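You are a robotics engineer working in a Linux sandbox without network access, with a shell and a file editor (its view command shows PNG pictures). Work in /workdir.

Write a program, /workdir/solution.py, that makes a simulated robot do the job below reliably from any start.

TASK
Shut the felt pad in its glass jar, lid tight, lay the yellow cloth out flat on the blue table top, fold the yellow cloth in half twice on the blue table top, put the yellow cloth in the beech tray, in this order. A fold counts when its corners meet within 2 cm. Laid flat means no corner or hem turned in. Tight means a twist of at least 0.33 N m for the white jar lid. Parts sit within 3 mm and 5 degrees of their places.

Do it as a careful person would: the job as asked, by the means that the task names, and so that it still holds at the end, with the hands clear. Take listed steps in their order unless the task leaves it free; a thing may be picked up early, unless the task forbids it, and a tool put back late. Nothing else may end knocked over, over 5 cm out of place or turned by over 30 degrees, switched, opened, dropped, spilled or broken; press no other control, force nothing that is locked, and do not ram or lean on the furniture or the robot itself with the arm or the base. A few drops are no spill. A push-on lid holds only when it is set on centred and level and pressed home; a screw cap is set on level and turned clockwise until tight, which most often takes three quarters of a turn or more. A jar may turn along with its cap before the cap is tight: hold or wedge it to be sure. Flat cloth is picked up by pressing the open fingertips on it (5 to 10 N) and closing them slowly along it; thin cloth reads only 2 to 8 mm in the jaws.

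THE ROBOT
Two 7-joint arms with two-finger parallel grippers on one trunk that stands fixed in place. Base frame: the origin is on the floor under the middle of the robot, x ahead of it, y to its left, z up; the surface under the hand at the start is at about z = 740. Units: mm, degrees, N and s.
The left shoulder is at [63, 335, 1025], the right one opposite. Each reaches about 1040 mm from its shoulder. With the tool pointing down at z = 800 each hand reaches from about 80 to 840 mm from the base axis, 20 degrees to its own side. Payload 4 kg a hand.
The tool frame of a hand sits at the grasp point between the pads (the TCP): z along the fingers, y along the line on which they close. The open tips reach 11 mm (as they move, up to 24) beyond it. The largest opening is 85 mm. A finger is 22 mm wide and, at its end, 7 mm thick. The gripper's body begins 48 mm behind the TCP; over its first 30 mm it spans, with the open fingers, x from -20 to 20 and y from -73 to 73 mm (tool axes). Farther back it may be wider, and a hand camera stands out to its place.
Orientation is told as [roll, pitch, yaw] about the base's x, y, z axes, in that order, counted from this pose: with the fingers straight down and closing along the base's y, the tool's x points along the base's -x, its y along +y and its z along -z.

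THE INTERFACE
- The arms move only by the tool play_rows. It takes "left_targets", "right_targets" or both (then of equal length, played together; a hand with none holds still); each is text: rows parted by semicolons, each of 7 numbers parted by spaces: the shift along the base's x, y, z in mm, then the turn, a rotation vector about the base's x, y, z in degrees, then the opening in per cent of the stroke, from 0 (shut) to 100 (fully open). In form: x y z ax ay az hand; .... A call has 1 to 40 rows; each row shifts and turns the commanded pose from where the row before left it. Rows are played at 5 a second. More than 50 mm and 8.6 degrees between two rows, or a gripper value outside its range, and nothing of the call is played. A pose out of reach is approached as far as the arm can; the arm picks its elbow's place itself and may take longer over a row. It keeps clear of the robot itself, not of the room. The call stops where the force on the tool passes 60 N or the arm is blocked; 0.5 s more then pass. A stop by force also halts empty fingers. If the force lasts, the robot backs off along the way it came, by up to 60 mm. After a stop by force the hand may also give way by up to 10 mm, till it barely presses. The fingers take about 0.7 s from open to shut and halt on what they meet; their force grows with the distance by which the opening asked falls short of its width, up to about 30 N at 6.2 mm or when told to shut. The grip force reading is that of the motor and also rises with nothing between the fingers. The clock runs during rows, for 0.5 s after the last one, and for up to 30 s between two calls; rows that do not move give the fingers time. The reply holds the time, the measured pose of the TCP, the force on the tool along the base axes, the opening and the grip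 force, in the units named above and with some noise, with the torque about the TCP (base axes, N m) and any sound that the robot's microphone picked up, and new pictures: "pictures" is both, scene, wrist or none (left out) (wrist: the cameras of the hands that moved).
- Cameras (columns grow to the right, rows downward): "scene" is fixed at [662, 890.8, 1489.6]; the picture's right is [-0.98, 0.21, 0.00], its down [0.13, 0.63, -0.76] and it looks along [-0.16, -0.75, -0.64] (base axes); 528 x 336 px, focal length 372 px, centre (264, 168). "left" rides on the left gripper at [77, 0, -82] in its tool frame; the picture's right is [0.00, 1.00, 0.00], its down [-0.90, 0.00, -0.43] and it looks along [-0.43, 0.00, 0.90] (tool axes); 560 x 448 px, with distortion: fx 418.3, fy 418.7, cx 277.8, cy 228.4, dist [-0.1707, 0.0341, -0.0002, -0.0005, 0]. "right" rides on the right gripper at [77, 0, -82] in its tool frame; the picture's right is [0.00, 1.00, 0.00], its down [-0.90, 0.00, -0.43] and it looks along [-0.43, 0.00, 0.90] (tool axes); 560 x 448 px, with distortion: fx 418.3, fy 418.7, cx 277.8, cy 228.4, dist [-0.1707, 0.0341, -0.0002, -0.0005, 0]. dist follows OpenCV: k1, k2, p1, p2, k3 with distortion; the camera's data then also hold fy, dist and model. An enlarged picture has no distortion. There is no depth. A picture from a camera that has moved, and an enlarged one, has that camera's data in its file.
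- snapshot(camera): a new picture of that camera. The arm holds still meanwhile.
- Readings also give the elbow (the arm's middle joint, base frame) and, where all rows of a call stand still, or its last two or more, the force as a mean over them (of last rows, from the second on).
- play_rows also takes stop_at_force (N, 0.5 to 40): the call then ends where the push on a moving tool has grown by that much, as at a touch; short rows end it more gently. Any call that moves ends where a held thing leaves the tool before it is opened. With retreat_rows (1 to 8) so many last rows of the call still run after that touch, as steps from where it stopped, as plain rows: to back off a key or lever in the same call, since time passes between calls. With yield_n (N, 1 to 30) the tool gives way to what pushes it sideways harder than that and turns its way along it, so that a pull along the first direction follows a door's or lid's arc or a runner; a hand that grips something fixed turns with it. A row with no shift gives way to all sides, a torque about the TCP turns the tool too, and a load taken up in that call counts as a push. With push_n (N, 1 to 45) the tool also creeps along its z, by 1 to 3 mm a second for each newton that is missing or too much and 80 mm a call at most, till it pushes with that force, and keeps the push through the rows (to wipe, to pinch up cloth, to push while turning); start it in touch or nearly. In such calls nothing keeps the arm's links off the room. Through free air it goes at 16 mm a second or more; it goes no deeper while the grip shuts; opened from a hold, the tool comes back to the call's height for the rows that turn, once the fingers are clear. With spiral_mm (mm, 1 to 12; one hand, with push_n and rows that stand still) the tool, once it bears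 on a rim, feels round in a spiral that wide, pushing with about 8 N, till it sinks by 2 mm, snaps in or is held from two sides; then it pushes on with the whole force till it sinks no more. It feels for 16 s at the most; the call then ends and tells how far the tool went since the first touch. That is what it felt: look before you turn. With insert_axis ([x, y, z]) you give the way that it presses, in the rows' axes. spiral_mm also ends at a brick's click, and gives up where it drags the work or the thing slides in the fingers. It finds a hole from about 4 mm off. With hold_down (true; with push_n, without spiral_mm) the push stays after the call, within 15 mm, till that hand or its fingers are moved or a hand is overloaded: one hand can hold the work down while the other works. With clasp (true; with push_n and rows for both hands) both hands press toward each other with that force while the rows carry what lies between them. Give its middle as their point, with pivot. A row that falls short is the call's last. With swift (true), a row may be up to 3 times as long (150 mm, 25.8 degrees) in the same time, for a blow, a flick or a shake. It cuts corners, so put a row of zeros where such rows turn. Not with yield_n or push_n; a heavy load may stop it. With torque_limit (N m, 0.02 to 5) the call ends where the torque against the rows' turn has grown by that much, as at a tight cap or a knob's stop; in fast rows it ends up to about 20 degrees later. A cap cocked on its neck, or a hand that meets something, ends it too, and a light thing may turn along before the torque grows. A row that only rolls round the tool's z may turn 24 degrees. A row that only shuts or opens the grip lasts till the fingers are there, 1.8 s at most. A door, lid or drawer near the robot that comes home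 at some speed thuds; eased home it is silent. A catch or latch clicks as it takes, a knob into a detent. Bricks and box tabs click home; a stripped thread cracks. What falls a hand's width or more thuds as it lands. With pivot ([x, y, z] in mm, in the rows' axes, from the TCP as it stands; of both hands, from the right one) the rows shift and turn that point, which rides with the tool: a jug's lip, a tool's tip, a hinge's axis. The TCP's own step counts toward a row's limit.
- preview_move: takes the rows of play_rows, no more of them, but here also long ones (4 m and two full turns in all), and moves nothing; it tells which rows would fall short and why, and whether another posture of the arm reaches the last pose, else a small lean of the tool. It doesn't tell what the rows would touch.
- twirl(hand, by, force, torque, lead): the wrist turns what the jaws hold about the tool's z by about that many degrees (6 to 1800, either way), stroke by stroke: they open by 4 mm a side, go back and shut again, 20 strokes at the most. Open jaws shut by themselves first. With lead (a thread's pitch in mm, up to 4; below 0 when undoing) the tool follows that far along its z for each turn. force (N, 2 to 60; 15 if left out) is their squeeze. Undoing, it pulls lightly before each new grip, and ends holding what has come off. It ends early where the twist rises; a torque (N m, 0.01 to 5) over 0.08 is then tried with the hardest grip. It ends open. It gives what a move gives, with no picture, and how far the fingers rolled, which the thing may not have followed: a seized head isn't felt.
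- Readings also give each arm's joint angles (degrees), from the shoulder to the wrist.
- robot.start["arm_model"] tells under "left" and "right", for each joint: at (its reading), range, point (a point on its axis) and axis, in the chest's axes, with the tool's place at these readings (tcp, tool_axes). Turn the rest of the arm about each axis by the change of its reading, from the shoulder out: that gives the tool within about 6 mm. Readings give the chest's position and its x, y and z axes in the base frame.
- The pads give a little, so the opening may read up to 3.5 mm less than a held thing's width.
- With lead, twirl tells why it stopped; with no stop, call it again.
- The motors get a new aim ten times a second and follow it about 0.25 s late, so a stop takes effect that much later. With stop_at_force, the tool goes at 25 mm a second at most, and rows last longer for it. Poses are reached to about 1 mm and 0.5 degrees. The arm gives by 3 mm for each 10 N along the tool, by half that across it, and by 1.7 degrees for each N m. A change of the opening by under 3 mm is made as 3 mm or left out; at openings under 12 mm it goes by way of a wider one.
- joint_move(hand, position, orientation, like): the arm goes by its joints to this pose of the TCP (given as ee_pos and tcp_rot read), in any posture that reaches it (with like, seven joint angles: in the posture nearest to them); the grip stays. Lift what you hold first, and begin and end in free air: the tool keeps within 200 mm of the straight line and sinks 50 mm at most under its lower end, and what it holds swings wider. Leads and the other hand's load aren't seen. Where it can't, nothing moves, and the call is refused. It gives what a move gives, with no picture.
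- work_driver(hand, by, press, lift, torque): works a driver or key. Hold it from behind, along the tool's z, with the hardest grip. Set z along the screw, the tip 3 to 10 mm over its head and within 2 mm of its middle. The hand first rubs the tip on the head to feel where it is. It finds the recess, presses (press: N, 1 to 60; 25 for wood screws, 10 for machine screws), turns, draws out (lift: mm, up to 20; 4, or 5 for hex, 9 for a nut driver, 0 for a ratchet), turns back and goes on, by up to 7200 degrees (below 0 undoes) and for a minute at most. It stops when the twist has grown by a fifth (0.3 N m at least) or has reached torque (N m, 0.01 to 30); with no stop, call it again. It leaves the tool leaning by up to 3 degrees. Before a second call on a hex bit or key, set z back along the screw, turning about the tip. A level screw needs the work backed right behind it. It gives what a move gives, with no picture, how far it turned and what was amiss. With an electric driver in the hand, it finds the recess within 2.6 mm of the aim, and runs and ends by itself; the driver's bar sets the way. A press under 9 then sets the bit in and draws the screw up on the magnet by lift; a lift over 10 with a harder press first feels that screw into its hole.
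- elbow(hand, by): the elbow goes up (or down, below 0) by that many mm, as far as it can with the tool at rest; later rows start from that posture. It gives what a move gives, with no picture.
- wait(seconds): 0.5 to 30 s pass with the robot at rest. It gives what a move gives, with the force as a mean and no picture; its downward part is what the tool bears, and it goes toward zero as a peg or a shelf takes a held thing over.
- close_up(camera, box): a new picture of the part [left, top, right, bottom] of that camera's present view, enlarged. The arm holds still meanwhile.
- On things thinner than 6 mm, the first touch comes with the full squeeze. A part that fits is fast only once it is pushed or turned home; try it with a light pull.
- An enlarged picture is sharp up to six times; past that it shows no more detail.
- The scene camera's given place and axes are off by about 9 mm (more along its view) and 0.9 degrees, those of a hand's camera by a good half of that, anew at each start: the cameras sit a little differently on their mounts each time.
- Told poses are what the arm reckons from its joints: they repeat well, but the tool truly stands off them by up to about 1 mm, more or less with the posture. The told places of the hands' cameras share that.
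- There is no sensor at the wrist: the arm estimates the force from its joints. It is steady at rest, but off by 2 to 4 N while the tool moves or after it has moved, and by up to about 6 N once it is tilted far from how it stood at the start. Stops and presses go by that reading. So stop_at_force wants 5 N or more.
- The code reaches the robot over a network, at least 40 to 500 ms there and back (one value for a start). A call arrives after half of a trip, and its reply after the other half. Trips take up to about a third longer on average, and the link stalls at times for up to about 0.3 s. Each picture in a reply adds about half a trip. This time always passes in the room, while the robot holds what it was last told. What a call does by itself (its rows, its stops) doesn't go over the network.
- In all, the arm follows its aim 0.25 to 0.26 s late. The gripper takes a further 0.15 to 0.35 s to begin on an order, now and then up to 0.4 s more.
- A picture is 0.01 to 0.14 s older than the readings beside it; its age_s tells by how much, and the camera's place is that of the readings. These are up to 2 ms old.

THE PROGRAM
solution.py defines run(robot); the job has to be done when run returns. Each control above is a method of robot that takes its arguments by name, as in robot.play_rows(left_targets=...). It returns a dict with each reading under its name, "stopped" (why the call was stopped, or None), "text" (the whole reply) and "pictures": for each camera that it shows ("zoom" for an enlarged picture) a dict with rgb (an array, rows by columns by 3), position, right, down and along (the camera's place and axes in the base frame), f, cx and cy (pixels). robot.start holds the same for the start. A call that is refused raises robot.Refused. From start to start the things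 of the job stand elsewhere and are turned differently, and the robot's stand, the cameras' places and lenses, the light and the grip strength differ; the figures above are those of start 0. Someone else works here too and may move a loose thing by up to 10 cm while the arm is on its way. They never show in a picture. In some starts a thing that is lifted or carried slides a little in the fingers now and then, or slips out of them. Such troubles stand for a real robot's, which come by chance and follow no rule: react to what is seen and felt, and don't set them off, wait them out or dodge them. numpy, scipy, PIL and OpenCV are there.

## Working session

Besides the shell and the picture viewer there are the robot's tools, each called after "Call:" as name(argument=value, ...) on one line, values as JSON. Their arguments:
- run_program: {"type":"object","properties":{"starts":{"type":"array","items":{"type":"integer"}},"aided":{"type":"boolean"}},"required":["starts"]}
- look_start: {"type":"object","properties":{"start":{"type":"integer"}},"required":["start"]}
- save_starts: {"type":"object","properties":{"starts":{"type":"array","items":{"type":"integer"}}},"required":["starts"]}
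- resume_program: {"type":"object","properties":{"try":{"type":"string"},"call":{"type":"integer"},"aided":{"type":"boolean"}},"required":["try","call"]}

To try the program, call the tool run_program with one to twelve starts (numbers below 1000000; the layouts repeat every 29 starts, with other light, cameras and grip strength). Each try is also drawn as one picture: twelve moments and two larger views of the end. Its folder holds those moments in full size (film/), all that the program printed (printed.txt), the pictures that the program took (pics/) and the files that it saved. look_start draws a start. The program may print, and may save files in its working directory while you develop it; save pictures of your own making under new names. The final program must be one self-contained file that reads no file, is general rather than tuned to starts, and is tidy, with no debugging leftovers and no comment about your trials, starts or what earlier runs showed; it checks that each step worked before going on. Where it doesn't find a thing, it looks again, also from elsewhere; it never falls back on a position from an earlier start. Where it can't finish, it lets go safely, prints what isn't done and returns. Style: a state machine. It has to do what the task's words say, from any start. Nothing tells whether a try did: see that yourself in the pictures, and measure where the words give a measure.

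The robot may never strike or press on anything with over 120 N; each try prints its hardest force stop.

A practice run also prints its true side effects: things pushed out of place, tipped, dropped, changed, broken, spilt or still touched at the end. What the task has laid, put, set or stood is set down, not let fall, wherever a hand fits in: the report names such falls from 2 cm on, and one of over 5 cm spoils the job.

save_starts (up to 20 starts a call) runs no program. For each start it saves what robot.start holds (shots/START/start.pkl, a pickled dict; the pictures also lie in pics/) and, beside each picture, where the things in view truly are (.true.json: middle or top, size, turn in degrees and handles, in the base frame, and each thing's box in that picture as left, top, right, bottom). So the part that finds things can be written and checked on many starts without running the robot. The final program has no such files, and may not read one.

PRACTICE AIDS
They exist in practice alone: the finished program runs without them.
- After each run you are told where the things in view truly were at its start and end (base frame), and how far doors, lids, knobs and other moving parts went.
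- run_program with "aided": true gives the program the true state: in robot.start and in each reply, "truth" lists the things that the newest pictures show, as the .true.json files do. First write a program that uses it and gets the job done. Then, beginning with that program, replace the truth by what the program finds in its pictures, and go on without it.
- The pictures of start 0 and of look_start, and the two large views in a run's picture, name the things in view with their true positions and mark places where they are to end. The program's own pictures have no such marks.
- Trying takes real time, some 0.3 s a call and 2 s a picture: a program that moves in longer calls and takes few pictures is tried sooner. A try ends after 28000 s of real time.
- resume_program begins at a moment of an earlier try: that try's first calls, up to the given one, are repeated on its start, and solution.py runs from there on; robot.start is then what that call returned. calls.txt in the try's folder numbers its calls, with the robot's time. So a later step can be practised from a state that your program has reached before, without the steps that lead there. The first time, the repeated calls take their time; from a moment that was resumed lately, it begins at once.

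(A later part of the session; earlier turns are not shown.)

```bash
cd /workdir; cat src/g_cloth.py
```

```text
# ---------------------------------------------------------------- the cloth

PRESS = 15.0
PEEKAT = lambda cloth, tag: None


def is_flat(outline):
    """Whether the outline is that of the whole cloth, with no corner or hem turned in."""
    corners = outline.corners()
    rim = [xy for k in range(4) for xy in np.linspace(corners[k - 1], corners[k], 9)]
    return bool(outline.whole and outline.share > 0.988 and np.abs(sides_of(corners) - np.tile(FLAT, 2) + 2.0).max() < 12.5
                and min(map(outline.depth, corners)) > -8.0 and min(map(outline.depth, rim)) > -9.5)


@dataclass
class Fold:
    """Folded cloth: the way that its last crease faces, and on which sides of that (1 is left) its own corners lie."""
    crease: np.ndarray
    sides: tuple

    def stacks(self, corners):
        """Which of these four corners of the outline are those where the cloth's own corners meet."""
        return [int((corners @ (side * left_of(self.crease) - self.crease)).argmax()) for side in self.sides]

    def miss(self, outline):
        """Roughly by how much the corners miss each other, told by their tips and by the area that the cloth covers."""
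        corners, layers = outline.corners(), 4 / len(self.sides)
        return max(600.0 * abs(outline.share * layers - 1.015), *(outline.stagger(corners[k]) for k in self.stacks(corners)))


def dog_ears(outline):
    """The corners that are turned in, of a cloth that lies almost flat."""
    corners = outline.corners()
    ways = [unit(unit(corners[k - 1] - corners[k]) + unit(corners[k - 3] - corners[k])) for k in range(4)]
    return [Corner(xy, left_of(inward), inward, inset=0.0, exact=True) for xy, inward in zip(corners, ways)
            if outline.share > 0.9 and outline.depth(xy) < -5.5]


def edge_corner(outline, index, sense, chord):
    along = unit(outline.way(index, sense) + chord)
    return Corner(outline.points[index], along, sense * left_of(along))


def tip_corner(outline, index):
    inward = turned(outline.way(index, 1), outline.angle(index) / 2)
    return Corner(outline.points[index], turned(inward, 45.0), turned(inward, -45.0), 45.0)


def spreading_choices(outline, table, trail):
    """Pairs of places to take a crumpled cloth by, with their worth and whether the cloth is slack between them.
    Best are the two ends of a whole edge, next a square corner and a point far along its edge, last any two tips.
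    What trailed in the last lay hung free, so its corners are true ones, and single."""
    points, count = outline.points, len(outline.points)
    tips = [i for i in outline.tips() if table.margin(points[i]) > 0.0]
    square = {i: np.exp(-((outline.angle(i) - 90.0) / 22.0) ** 2) for i in tips}
    fresh = {i: np.clip(1.0 - ((points[i] - points) @ trail).max() / 220.0, 0.0, 1.0) if trail is not None else 0.0 for i in tips}
    for i in tips:
        fresh[i] = max(fresh[i], np.clip((cdist(points[[i]], points).max() - norm(CLOTH) + 16.0) / 10.0, 0.0, 1.0))
    for i, j in itertools.permutations(tips, 2):
        chord, arc = points[j] - points[i], outline.stretch(i, 1, 0.0, 2.0 * ((j - i) % count))
        bow = np.abs((arc - points[i]) @ left_of(unit(chord))).max()
        if CLOTH[1] - 55.0 < norm(chord) < CLOTH[0] + 14.0 and bow < 45.0:
            keen = np.interp(outline.share, [0.6, 0.85], [1.0, 2.5])
            short = np.abs(CLOTH - 5.0 - norm(chord)).min()
            worth = 2.4 + square[i] + square[j] + keen * (0.7 * (fresh[i] + fresh[j]) - short / 60.0) - bow / 50.0
            yield worth, [edge_corner(outline, i, 1, unit(chord)), edge_corner(outline, j, -1, -unit(chord))], False
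    for i, sense in itertools.product(tips, (1, -1)):
        end = (i + sense * int(outline.straight(i, sense) / 2)) % count
        length = norm(points[end] - points[i])
        flap = np.radians(np.clip(2.0 * outline.angle(end) - 180.0, 1.0, 90.0))
        length = min(length, CLOTH[1]) - 15.0 - max(0.0, min((CLOTH.mean() - length) * np.cos(flap), HEM / np.tan(flap)))
        if length > 150.0 and outline.share < 0.8:
            far = (i + sense * int(length / 2)) % count
            chord = unit(points[far] - points[i])
            yield (square[i] * (0.8 + 1.5 * length / CLOTH[0] + fresh[i]),
                   [edge_corner(outline, i, sense, chord), edge_corner(outline, far, -sense, -chord)], False)
    for i, j in itertools.combinations(tips, 2):
        apart = norm(points[i] - points[j])
        if 175.0 < apart < 400.0:
            worth = 0.3 + 0.3 * (square[i] + square[j]) + 0.4 * (square[i] * fresh[i] + square[j] * fresh[j])
            yield worth, [tip_corner(outline, i), tip_corner(outline, j)], True


class ClothWork:
    """Pinches the cloth up, lets it hang, and lays it down again: flat, folded, or in the tray."""

    def __init__(self, cell):
        self.cell, self.arms = cell, cell.arms
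        self.chance = np.random.default_rng(1)
        self.trail = None
        self.shares, self.pulled, self.swept = [], [], False
        self.folded = self.expected = None
        self.deeper = 0.0

    def zone(self):
        """The free part of the top, between the jar at its left end and the tray."""
        cell, top = self.cell, self.cell.top
        left = max([-top.half[0] + 30.0] + [top.local(xy)[0] + 68.0 for disc, xy in cell.places.items() if disc is SHUT_JAR])
        right = top.local(cell.tray.corners)[:, 0].min() - 12.0
        left = min(left, right - 425.0)
        return Patch(top.point((left + right) / 2, 0.0), top.u, np.array([(right - left) / 2, top.half[1] - 22.0]))

    @cached_property
    def edge_costs(self):
        return edge_costs(self.cell.table(), self.zone())

    def look(self, level=TOP + 2.0):
        cell = self.cell
        near = next(xy for xy in (self.expected, cell.outline and cell.outline.middle, self.zone().centre) if xy is not None)
        self.expected = None
        return cell.look_at_cloth(near, level, closely=bool(self.folded))

    def rehearse(self, route):
        """Whether the robot itself finds that the hands can go from rest along this route, and back."""
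        cell, top = self.cell, self.cell.top
        cell.retire()
        return self.arms.can_play({side: top.way(side, self.arms.pose(side), first.raised(70.0), PINCH)
                                   + [Step(poses[side]) for poses in route] + top.way(side, route[-1][side], top.rest(side))[:2]
                                   for side, first in route[0].items()})

    def pick(self, plans):
        """The first of the plans that passes its rehearsal, or None. No way to take the cloth up is tried over twice."""
        tried = []
        for plan in itertools.islice(plans, 40):
            if tried.count(id(plan.lift)) < 2 and len(tried) < 8:
                tried.append(id(plan.lift))
                if self.rehearse([plan.carry.holds, *plan.lift, *plan.run]):
                    return plan
        return None

    def plan(self, outline, corners, lay):
        """The best way to lay the cloth. Unless that is to leave it flat, its trailing edge has to be handy for the next."""
        def onward(plan):
            cost = np.interp(bearing(-plan.lane.way), *self.edge_costs, period=360.0)
            return cost * plan.flipped if lay.whole else 0.5 * max(0.0, cost - 220.0)

        return self.pick(plans_to_lay(self.cell.table(), self.zone(), outline, corners, lay, onward))

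    def set_on(self, poses, gap):
        """Takes the hands to just above these poses on the cloth."""
        if not self.cell.travel({side: pose.raised(70.0) for side, pose in poses.items()}, gap):
            raise Trouble("the hands can't get to the cloth")
        self.arms.go({side: [Step(pose.raised(12.0), speed=150.0)] for side, pose in poses.items()}, tolerance=12.0)

    def press(self, holds, force=8.0):
        """Presses the open fingertips down on the cloth. Returns the reading that stands for this force."""
        arms = self.arms
        free = {side: arms.force(side)[2] for side in holds}
        push = force + float(np.clip(max(free.values()), 0.0, 5.0)) * (force > 9.0)
        for rows in (9, 4, 4):
            arms.play({side: [Step(rows=rows)] for side in holds}, push_n=push, insert_axis=DOWN)
            if all(arms.force(side)[2] > min(push - 1.5, free[side] + force - 2.5) for side in holds):
                break
        return push

    def gather(self, holds, force=8.0):
        """Presses the open fingertips on the cloth and closes them along it, which raises a ridge between them."""
        arms = self.arms
        push = self.press(holds, force) + 1.0
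        arms.play({side: [Step(hold.gathered(arms.pose(side), 14.0), 14.0, rows=6, ramp=True), Step(rows=2)]
                   for side, hold in holds.items()}, push_n=push, insert_axis=DOWN)
        PEEKAT(self, 'half')
        return push

    def clamp(self, sides, push=0.0):
        """Shuts the fingers on the ridge: as the hand eases off the top, or with a push that keeps all layers in."""
        arms = self.arms
        if push:
            arms.play({side: [Step(gap=0.0), Step(rows=3)] for side in sides}, push_n=push, insert_axis=DOWN)
            self.squeeze(sides, push_n=push, insert_axis=DOWN)
        else:
            arms.play({side: [Step(gap=0.0), Step(arms.pose(side).raised(5.0), rows=3), Step(rows=2)] for side in sides})
        self.squeeze(sides)
        PEEKAT(self, 'shut')

    def squeeze(self, sides, **pushing):
        """The fingers halt on bunched cloth, which then gives way; they are eased and shut again till they are firm."""
        arms = self.arms
        for _ in range(2 if pushing else 3):
            slack = [side for side in sides if arms.grip(side) < 17.0]
            if slack:
                arms.play({side: [Step(gap=max(4.0, arms.gap(side) + 1.0)), Step(gap=0.0),
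                                  Step(rows=3) if pushing else Step(arms.pose(side).raised(1.5), rows=2)] for side in slack}, **pushing)

    def pinch(self, holds):
        """Takes hold of the cloth; several layers are pressed harder, and till the fingers are shut."""
        corner = next(iter(holds.values())).corner
        self.set_on(holds, corner.opening)
        push = self.gather(holds, PRESS if corner.layered else 8.0)
        self.clamp(holds, push * corner.layered)
        self.deeper = 0.0 if self.holds_all(holds) else (self.deeper + 5.0) % 15.0
        if not self.holds_all(holds):
            self.release({side: -hold.closing for side, hold in holds.items()})
            raise Trouble("the fingers caught no cloth")

    def holds_all(self, holds):
        return all(self.arms.gap(side) > 1.2 for side in holds)

    def follow(self, route, speed):
        """Goes along a route with the cloth; a hand that loses it on the way goes on all the same."""
        ways = {side: [Step(poses[side], speed=speed) for poses in route] for side in route[0]}
        for _ in range(3):
            stopped = self.arms.play(ways)
            if not stopped:
                return
            if "left the tool" not in stopped:
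                break
            side = next(iter(ways))
            gaps = [norm(step.pose.p - self.arms.pose(side).p) for step in ways[side] if step.pose]
            ways = {side: way[int(np.argmin(gaps)):] for side, way in ways.items()}
        raise Trouble(stopped)

    def release(self, outward, opening=PINCH, strokes=None):
        """Opens the fingers on the top with the inner one still, so that the outer one strokes the hem out."""
        arms = self.arms
        arms.play({side: [Step(rows=4)] for side in outward}, push_n=4.0, insert_axis=DOWN)
        shrunk = tip_length(0.0) - tip_length(opening)
        arms.play({side: [Step(arms.pose(side).shifted(at(way * opening / 2, 0.0) + shrunk * arms.pose(side).axes[:, 2]),
                               opening, rows=6, ramp=True), Step(rows=2)] for side, way in outward.items()},
                  push_n=4.0, insert_axis=DOWN)
        PEEKAT(self, 'opened')
        if strokes:
            arms.play({side: [Step(arms.pose(side).shifted(at(shift, 0.0)), speed=30.0), Step(rows=1)] for side, shift in strokes.items()},
                      push_n=6.0, insert_axis=DOWN)
        arms.play({side: [Step(arms.pose(side).raised(70.0), speed=150.0)] for side in outward})

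    def slip_off(self, sides):
        """Opens leaning fingers a little, the lower one staying where it is, and draws them back off the fold."""
        ways = {}
        for side in sides:
            pose = self.arms.pose(side)
            opened = pose.shifted(pose.axes[:, 1] * np.sign(pose.axes[2, 1]) * 10.0)
            clear = opened.shifted(-50.0 * pose.axes[:, 2])
            ways[side] = [Step(opened, 24.0, rows=4, ramp=True), Step(rows=2), Step(clear, speed=50.0), Step(clear.raised(50.0))]
        self.arms.play(ways)
        PEEKAT(self, 'opened')

    def stretch(self, plan):
        """Moves the hands apart till the cloth is taut between them; returns the way down for that span."""
        carry, lay, arms = plan.carry, plan.lay, self.arms
        height = TOP + lay.tail + 70.0
        wide = replace(carry, spread=lay.span / carry.span)
        out = np.diff([carry.points(plan.hub)["left"], wide.points(plan.hub)["left"]], axis=0)[0]
        leans = wide.poses(wide.points(plan.hub), height)
        self.follow([{side: leans[side].shifted(at(out * k, 0.0)) for side, k in zip(SIDES, (-1, 1))}], 200.0)
        arms.play({side: [Step(leans[side], speed=20.0)] for side in SIDES}, stop_at_force=5.0)
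        tips = [arms.pose(side).p + arms.pose(side).axes @ carry.holds[side].tip for side in SIDES]
        carry.spread = (norm(tips[0] - tips[1]) - 4.0) / carry.span
        lanes = [plan.lane, *sorted((lane for lane in lay.lanes(carry.table) if lane.way @ plan.lane.way > 0.9),
                                    key=lambda lane: norm(lane.edge - plan.lane.edge))]
        shifts = np.outer([0.0, 1.0, -1.0], unit(out) * (lay.span - carry.span * carry.spread) / 2)
        runs = (carry.run(replace(lane, start=lane.start + shift, edge=lane.edge + shift), lay) for lane in lanes for shift in shifts)
        return next(filter(self.can_follow, itertools.islice(filter(None, runs), 5)), None) or self.narrowed(plan)

    def narrowed(self, plan):
        """The plan's own way down, with the hands drawn together to the span that the cloth allows."""
        inward = turned(plan.carry.holds["right"].point - plan.carry.middle, plan.carry.turn) * (plan.wide.spread - plan.carry.spread)
        run = [{"left": poses["left"].shifted(at(inward, 0.0)), "right": poses["right"].shifted(at(-inward, 0.0))} for poses in plan.run]
        if not self.can_follow(run):
            raise Trouble("the cloth can't be laid at this span")
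        return run

    def can_follow(self, route):
        return self.arms.can_play({side: [Step(poses[side]) for poses in route] for side in route[0]})

    def lay_down(self, plan):
        """Takes the cloth up and lays it out along the plan's lane."""
        carry, lane = plan.carry, plan.lane
        self.pinch(carry.holds)
        self.folded = None
        self.follow(plan.lift, 220.0)
        run = self.stretch(plan) if plan.lay.span > carry.span > 0.0 else plan.run
        if plan.lay.whole and not lane.over_edge:
            detour = carry.iron(plan.hub, lane, plan.lay)
            if detour and self.can_follow(detour):
                self.follow(detour, 160.0)
        self.follow(run[:1], 180.0)
        self.arms.call("wait", seconds=0.8)
        PEEKAT(self, 'hung')
        self.follow(run[1:4], 110.0 if plan.lay.folding else 160.0)
        PEEKAT(self, 'glide')
        self.follow(run[4:], 60.0)
        PEEKAT(self, 'landed')
        if plan.lay.folding:
            self.slip_off(carry.holds)
        else:
            strokes = {side: 15.0 * lane.way + 10.0 * unit(turned(hold.point - carry.middle, carry.turn))
                       for side, hold in carry.holds.items()}
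            self.release({side: -turned(hold.closing, carry.turn) for side, hold in carry.holds.items()},
                         PINCH, plan.lay.whole and strokes)
        self.trail, self.expected = lane.way, lane.edge + lane.way * plan.lay.length / 2
        self.pulled, self.swept = [] if plan.lay.whole else [1.0], False

    def touch(self, corner, outline, shift):
        """Presses shut fingertips on the cloth at a corner, with a hand that can then go by `shift`. Returns it, or None."""
        for holds in sorted(pinches(self.cell.table(), [corner], outline, 1.0), key=cost_of):
            (side, hold), = holds.items()
            shut = hold.gathered(hold, 0.0)
            if self.rehearse([{side: shut}, {side: shut.shifted(at(shift, 0.0))}]):
                self.set_on({side: shut}, 0.0)
                self.press(holds)
                return side
        return None

    def sweep(self, corners, outline):
        """Opens the fingers on the cloth at each of the corners, so that the outer one strokes a dog-ear out."""
        for corner in corners:
            side = self.touch(corner, outline, -35.0 * corner.inward)
            if side:
                self.release({side: -corner.inward}, 70.0)

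    def pull(self, outline):
        """Pulls a pleat out between the two hands; the one on the hem presses lightly, to slip when the cloth is taut.
        Tells whether that was done."""
        arms = self.arms
        for poses, light, mover, stroke in itertools.islice(pulls(self.cell.table(), self.zone(), outline, self.trail), 6):
            if self.rehearse([poses, {**poses, mover: poses[mover].shifted(stroke)}]):
                self.set_on(poses, 0.0)
                pushes = {light: self.press(poses, 7.0), OTHER[light]: 17.0}
                arms.play({OTHER[mover]: [Step(rows=4)]}, push_n=pushes[OTHER[mover]], insert_axis=DOWN, hold_down=True)
                arms.play({mover: [Step(rows=3), Step(arms.pose(mover).shifted(stroke), speed=40.0), Step(rows=1)]},
                          push_n=pushes[mover], insert_axis=DOWN)
                arms.play({side: [Step(arms.pose(side).raised(70.0), speed=150.0)] for side in poses})
                return True
        return False

    def touch_up(self, outline):
        """Sets right cloth that lies almost flat, without taking it up: it is pulled for as long as that gains
        something, and its corners are swept once. Tells whether anything was done."""
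        if self.trail is not None and outline.share > max([0.7, *self.pulled]) + 0.008:
            self.pulled.append(outline.share)
            if self.pull(outline):
                return True
        if dog_ears(outline) and not self.swept:
            self.swept = True
            self.sweep(dog_ears(outline), outline)
            return True
        return False

    def slide(self, outline):
        """Draws the cloth to where it can best be pinched for a fold, with a fingertip at its leading edge.
        Tells whether that was done."""
        table, crease = self.cell.table(), self.folded.crease if self.folded else None

        def awkwardness(shift):
            moved = Outline(outline.points + shift)
            ends = [middle_line(moved.corners(), k, crease) for k in range(1 if self.folded else 2)]
            return min((cost_of(holds) for pair in ends for holds in pinches(table, pair, moved, 1.0)), default=500.0)

        shifts = [self.zone().point(u, v) - outline.middle for u, v in itertools.product((0.0, 40.0, -40.0), (20.0, -15.0))]
        shift = min((shift for shift in shifts if norm(shift) > 30.0), key=awkwardness)
        way = unit(shift)
        front = outline.points[(units(outline.points - outline.middle) @ way).argmax()]
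        side = self.touch(Corner(front, left_of(way), -way, inset=0.0, outer=-20.0, exact=True), outline, shift)
        if side:
            goal = self.arms.pose(side).shifted(at(shift, 0.0))
            self.arms.play({side: [Step(goal, speed=60.0), Step(goal.raised(70.0), speed=150.0)]})
            self.expected = outline.middle + shift
        return bool(side)

    def lay_best(self, outline, choices, deeper=0.0):
        """Lays the cloth out by the best of these choices, taking it so much further in. Tells whether there was a way."""
        zone, plans = self.zone(), []
        for worth, corners, slack in sorted(choices, key=lambda choice: -choice[0])[:14]:
            if plans and (len(plans) > 2 or worth < max(plan[0] for plan in plans)):
                break
            apart = norm(corners[0].point - corners[1].point)
            whole = apart > CLOTH[1] - (60.0 if outline.share > 0.55 else 28.0) and not slack
            outer = (14.0 if whole and outline.share > 0.7 else 7.0) + 1.4 * deeper
            corners = [replace(corner, inset=corner.inset + deeper, outer=outer) for corner in corners]
            for span in (370.0, 290.0) if slack else (TAUT, 0.0) if whole else (0.0,):
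                lay = whole_lay(zone, corners, span) if whole else Lay(
                    zone, CLOTH[0], min(max(apart, span) + 70.0, 390.0), outer + HEM - 7.0, span, 0.3 if slack else 1.0)
                plan = self.plan(outline, corners, lay)
                if plan:
                    plans.append((worth - plan.cost / 130.0, plan))
                    break
        if plans:
            self.lay_down(max(plans)[1])
        return bool(plans)

    def spread_out(self, outline):
        """One round of opening the cloth up. After a round that gained nothing it is taken further in, where the fingers
        get only its top layer; after several, it is shaken up by one tip."""
        self.shares.append(outline.share)
        near_misses = sum(share > 0.85 for share in self.shares)
        idle = [len(self.shares) > n and max(self.shares[-n:]) < min(self.shares[-n - 1] + 0.04, 0.8) for n in (1, 4)]
        whim = 2.5 if near_misses > 3 and outline.share > 0.85 else 0.3
        choices = [(worth + self.chance.uniform(0.0, whim if worth > 2.6 else 0.3), corners, slack)
                   for worth, corners, slack in spreading_choices(outline, self.cell.table(), self.trail)]
        if near_misses > 8 or idle[1] or not self.lay_best(outline, choices, self.deeper or 12.0 * idle[0]):
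            self.drag(outline, self.chance.permutation(outline.tips()), self.deeper)

    def unfold(self, outline):
        """Opens the cloth again by the side that is opposite the last crease; a light pinch gets only its top layer."""
        corners = outline.corners()
        stacks = corners[self.folded.stacks(corners)]
        ends = max((side_corners(corners, k) for k in range(4)), key=lambda ends: ends[0].inward @ self.folded.crease)
        self.shares.clear()
        if not self.lay_best(outline, [(0.0, ends, False)], 8.0 + self.deeper):
            self.drag(outline, sorted(outline.tips(), key=lambda i: cdist(outline.points[[i]], stacks).min()), 14.0)

    def drag(self, outline, tips, deeper):
        """Lifts the cloth with one hand by the first of these tips that can be had, and lays it along the front."""
        table, zone = self.cell.table(), self.zone()
        front = Patch(zone.point(0.0, -50.0), zone.u, zone.half - [0.0, 50.0])
        self.shares.clear()
        for index in tips:
            corner = tip_corner(outline, index)
            corner = replace(corner, inset=corner.inset + deeper, outer=corner.outer + deeper)
            plan = table.margin(corner.point) > -25.0 and self.plan(outline, [corner], Lay(front, CLOTH[0], 200.0, fussy=0.2))
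            if plan:
                return self.lay_down(plan)
        raise Trouble("no part of the cloth can be pinched")

    def shove(self, outline):
        """Takes the tip of the heap that lies nearest to the small things over to the heap's far side."""
        cell = self.cell
        things = np.array(list(cell.places.values()))
        zone = self.zone()
        back = Patch(zone.point(zone.half[0] - 120.0, 60.0), zone.u, np.array([120.0, zone.half[1] - 60.0]))
        for index in sorted(outline.tips(), key=lambda i: cdist(outline.points[i:i + 1], things).min()):
            corners = [tip_corner(outline, index)]
            plan = self.pick(plans_to_lay(cell.table(), zone, outline, corners, Lay(back, 200.0, 150.0, fussy=0.2)))
            if plan:
                return self.lay_down(plan)
        raise Trouble("the cloth can't be got out of the way")

    def fold(self, outline):
        """Lifts the cloth by both ends of its middle line, so that the halves hang evenly, and lays it down so.
        The lower half takes the longer way round the fingers, so it is given a little more. Tells whether there was a way."""
        crease = self.folded.crease if self.folded else None
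        plans = [plans_to_fold(self.cell.table(), self.zone(), self.cell.tray, outline, k, crease) for k in range(1 if self.folded else 2)]
        plan = self.pick(heapq.merge(*plans))
        if plan is None:
            return False
        way, turn = plan.lane.way, plan.carry.turn
        more = at(turned(-way, -turn), 0.0)
        plan.carry.holds = {side: hold.shifted(more * (7.0 if hold.corner.loose else 3.0)) for side, hold in plan.carry.holds.items()}
        self.lay_down(plan)
        self.folded = Fold(way, (1, -1) if crease is None else (np.sign(-turned(crease, turn) @ left_of(way)),))
        return True

    def tow(self, outline, tows_from):
        """Takes the folded cloth by its last crease and draws it along. Tells whether there was a way."""
        for holds, route, way in routes_to_tow(self.cell.table(), outline, self.folded.crease, tows_from)[:6]:
            if self.rehearse([holds, *route]):
                self.pinch(holds)
                self.follow(route[:-1], 130.0)
                self.follow(route[-1:], 60.0)
                self.release(dict.fromkeys(holds, way), 34.0)
                self.folded.crease, self.expected = way, next(iter(route[-1].values())).p[:2] - 55.0 * way
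                return True
        return False
```

```bash
cd /workdir; cat src/h_job.py; cat src/exp21.py
```

```text
# ---------------------------------------------------------------- the job

class Job:
    """The state machine. Each state does one step, checks it, and names the next state."""

    TRIES = {"begin": 3, "search": 8, "calibrate": 4, "stand_jar": 8, "free_things": 4, "pad": 8, "lid": 8, "tighten": 5,
             "park": 4, "flatten": 110, "second_fold": 20, "stow": 24, "check": 12, "unfold": 20}

    def __init__(self, robot):
        self.cell = Cell(robot)
        self.cloth = ClothWork(self.cell)
        self.jar = None
        self.calibrated = []
        self.tugged = False
        self.unfoldings = self.slides = 0
        self.tries = dict.fromkeys(self.TRIES, 0)
        self.to_do = ["the pad is not in the jar", "the lid is not tight", "the cloth has not lain flat",
                      "the cloth is not folded twice", "the cloth is not in the tray"]

    def run(self, state="begin"):
        while state and self.tries[state] < self.TRIES[state]:
            self.tries[state] += 1
            try:
                state = getattr(self, state)()
            except Trouble as trouble:
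                print(f"{state}: {trouble}")
                self.make_safe()
                state = self.after_trouble(state)
        self.make_safe()
        print("Not done: " + "; ".join(self.to_do) if self.to_do else "The job is done.")

    def make_safe(self):
        try:
            self.cell.let_go()
        except Trouble as trouble:
            print(f"letting go: {trouble}")

    def after_trouble(self, state):
        if state in ("calibrate", "stand_jar", "free_things", "pad", "lid", "tighten", "park"):
            return "search"
        if self.unfoldings > 5 or not self.cloth.folded and state in ("second_fold", "stow", "check", "unfold"):
            self.cloth.folded, self.unfoldings = None, 0
            return "flatten"
        return state

    def done(self, text):
        if text in self.to_do:
            self.to_do.remove(text)

    def slide(self, outline):
        """Moves cloth that can't be folded where it lies; every third time it is rather laid out anew."""
        self.slides += 1
        return self.slides % 3 > 0 and self.cloth.slide(outline)

    def begin(self):
        self.cell.find_top()
        for side in sorted(SIDES, key=lambda side: -abs(self.cell.top.rest(side).heading)):
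            self.cell.arms.swing(side, self.cell.top.rest(side))
        self.cell.find_top()
        return "search"

    def search(self):
        cell = self.cell
        shut = SHUT_JAR in cell.places
        if not cell.search((SHUT_JAR,) if shut else (JAR, PAD, LID)):
            if not cell.tray or not cell.outline or not cell.places:
                raise Trouble("not all the things show")
            return "free_things"
        self.jar = self.jar or JarWork(cell)
        if shut:
            return "tighten" if "the lid is not tight" in self.to_do else "park"
        return "calibrate" if not self.calibrated else "stand_jar"

    def calibrate(self):
        side = OTHER[self.jar.hand] if self.calibrated else self.jar.hand
        self.cell.calibrate(side, known=bool(self.calibrated))
        self.calibrated.append(side)
        return "pad" if len(self.calibrated) == 2 else "stand_jar"

    def stand_jar(self):
        if not self.jar.stand_jar(JAR):
            return "free_things"
        return "pad" if len(self.calibrated) == 2 else "calibrate"

    def free_things(self):
        outline = self.cloth.look()
        self.cloth.shove(outline)
        return "search"

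    def pad(self):
        if not self.jar.pad_is_in():
            if not self.jar.fetch(PAD):
                return "free_things"
            self.jar.put_pad_in()
            return "pad"
        self.done("the pad is not in the jar")
        del self.cell.places[PAD]
        return "lid"

    def lid(self):
        if not self.jar.fetch(LID):
            return "free_things"
        self.jar.screw_lid_on()
        return "tighten"

    def tighten(self):
        if not self.jar.stand_jar(SHUT_JAR):
            return "free_things"
        if not self.jar.tighten(0.6 if self.tries["tighten"] < 3 else 0.48):
            return "tighten"
        self.done("the lid is not tight")
        return "park"

    def park(self):
        return "flatten" if self.jar.park() else "free_things"

    def flatten(self):
        outline = self.cloth.look()
        if is_flat(outline) and self.cell.top.margin(outline.points) > 0.0:
            self.done("the cloth has not lain flat")
            if self.cloth.fold(outline):
                return "second_fold"
            if self.slide(outline):
                return "flatten"
        elif self.cloth.touch_up(outline):
            return "flatten"
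        self.cloth.spread_out(outline)
        return "flatten"

    def second_fold(self):
        outline = self.cloth.look(TOP + 3.0)
        if self.cloth.folded.miss(outline) > 15.0:
            return "unfold"
        if not self.cloth.fold(outline):
            return "second_fold" if self.slide(outline) else "unfold"
        self.tugged = False
        return "stow"

    def stow(self):
        self.cell.look_at_tray()
        outline = self.cloth.look(TOP + 5.0)
        if self.cloth.folded.miss(outline) > 21.0:
            return "unfold"
        if self.cloth.tow(outline, partial(tows, self.cell.top, self.cell.tray)):
            return "check"
        if self.tugged or not self.cloth.tow(outline, tugs):
            return "unfold"
        self.tugged = True
        return "stow"

    def unfold(self):
        self.unfoldings += 1
        self.cloth.unfold(self.cloth.look(TOP + 4.0) if self.unfoldings > 1 else self.cell.outline)
        self.unfoldings = 0
        return "flatten"

    def check(self):
        outline = self.cloth.look(TRAY_FLOOR + 5.0)
        if self.cell.tray.margin(outline.points) < 6.0 or self.cloth.folded.miss(outline) > 18.0:
            return "unfold"
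        self.done("the cloth is not folded twice")
        self.done("the cloth is not in the tray")
        return None


def run(robot):
    Job(robot).run()

STOP = lambda name, clock: name in ('flatten', 'unfold') and clock > 1050
MODE = dict(tags=())
LEAN = 20.0 if START % 2 else -99.0
def PEEKAT(c, tag):
    A = c.arms
    if tag not in MODE['tags']: return
    SPY.snapshot(camera='scene')
    log('   now', tag, *[f"{s[0]} {A.gap(s)}/{A.grip(s):.0f}" for s in SIDES], tcloth())
def _lay(c, p):
    MODE.update(tags=(('shut', 'hung', 'landed') if c.folded else ('hung', 'landed')) if p.lay.folding else ())
hook(ClothWork, 'lay_down', before=_lay)
hook(ClothWork, 'tow', before=lambda *a: MODE.update(tags=('half', 'shut', 'opened')))
hook(ClothWork, 'sweep', before=lambda *a: MODE.update(tags=()))
_miss = Fold.miss
def _true_miss(self, o):
    who = sys._getframe(1).f_code.co_name
    if who not in ('second_fold', 'stow', 'check'): return _miss(self, o)
    q = np.array(SPY.truth['yellow cloth']['own_corners'], float); D = np.sort(cdist(q, q)[np.triu_indices(4, 1)])
    return 99. if who == 'check' or (D[1] > 22 if who == 'second_fold' else D[-1] > 45) else 0.
Fold.miss = _true_miss
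```

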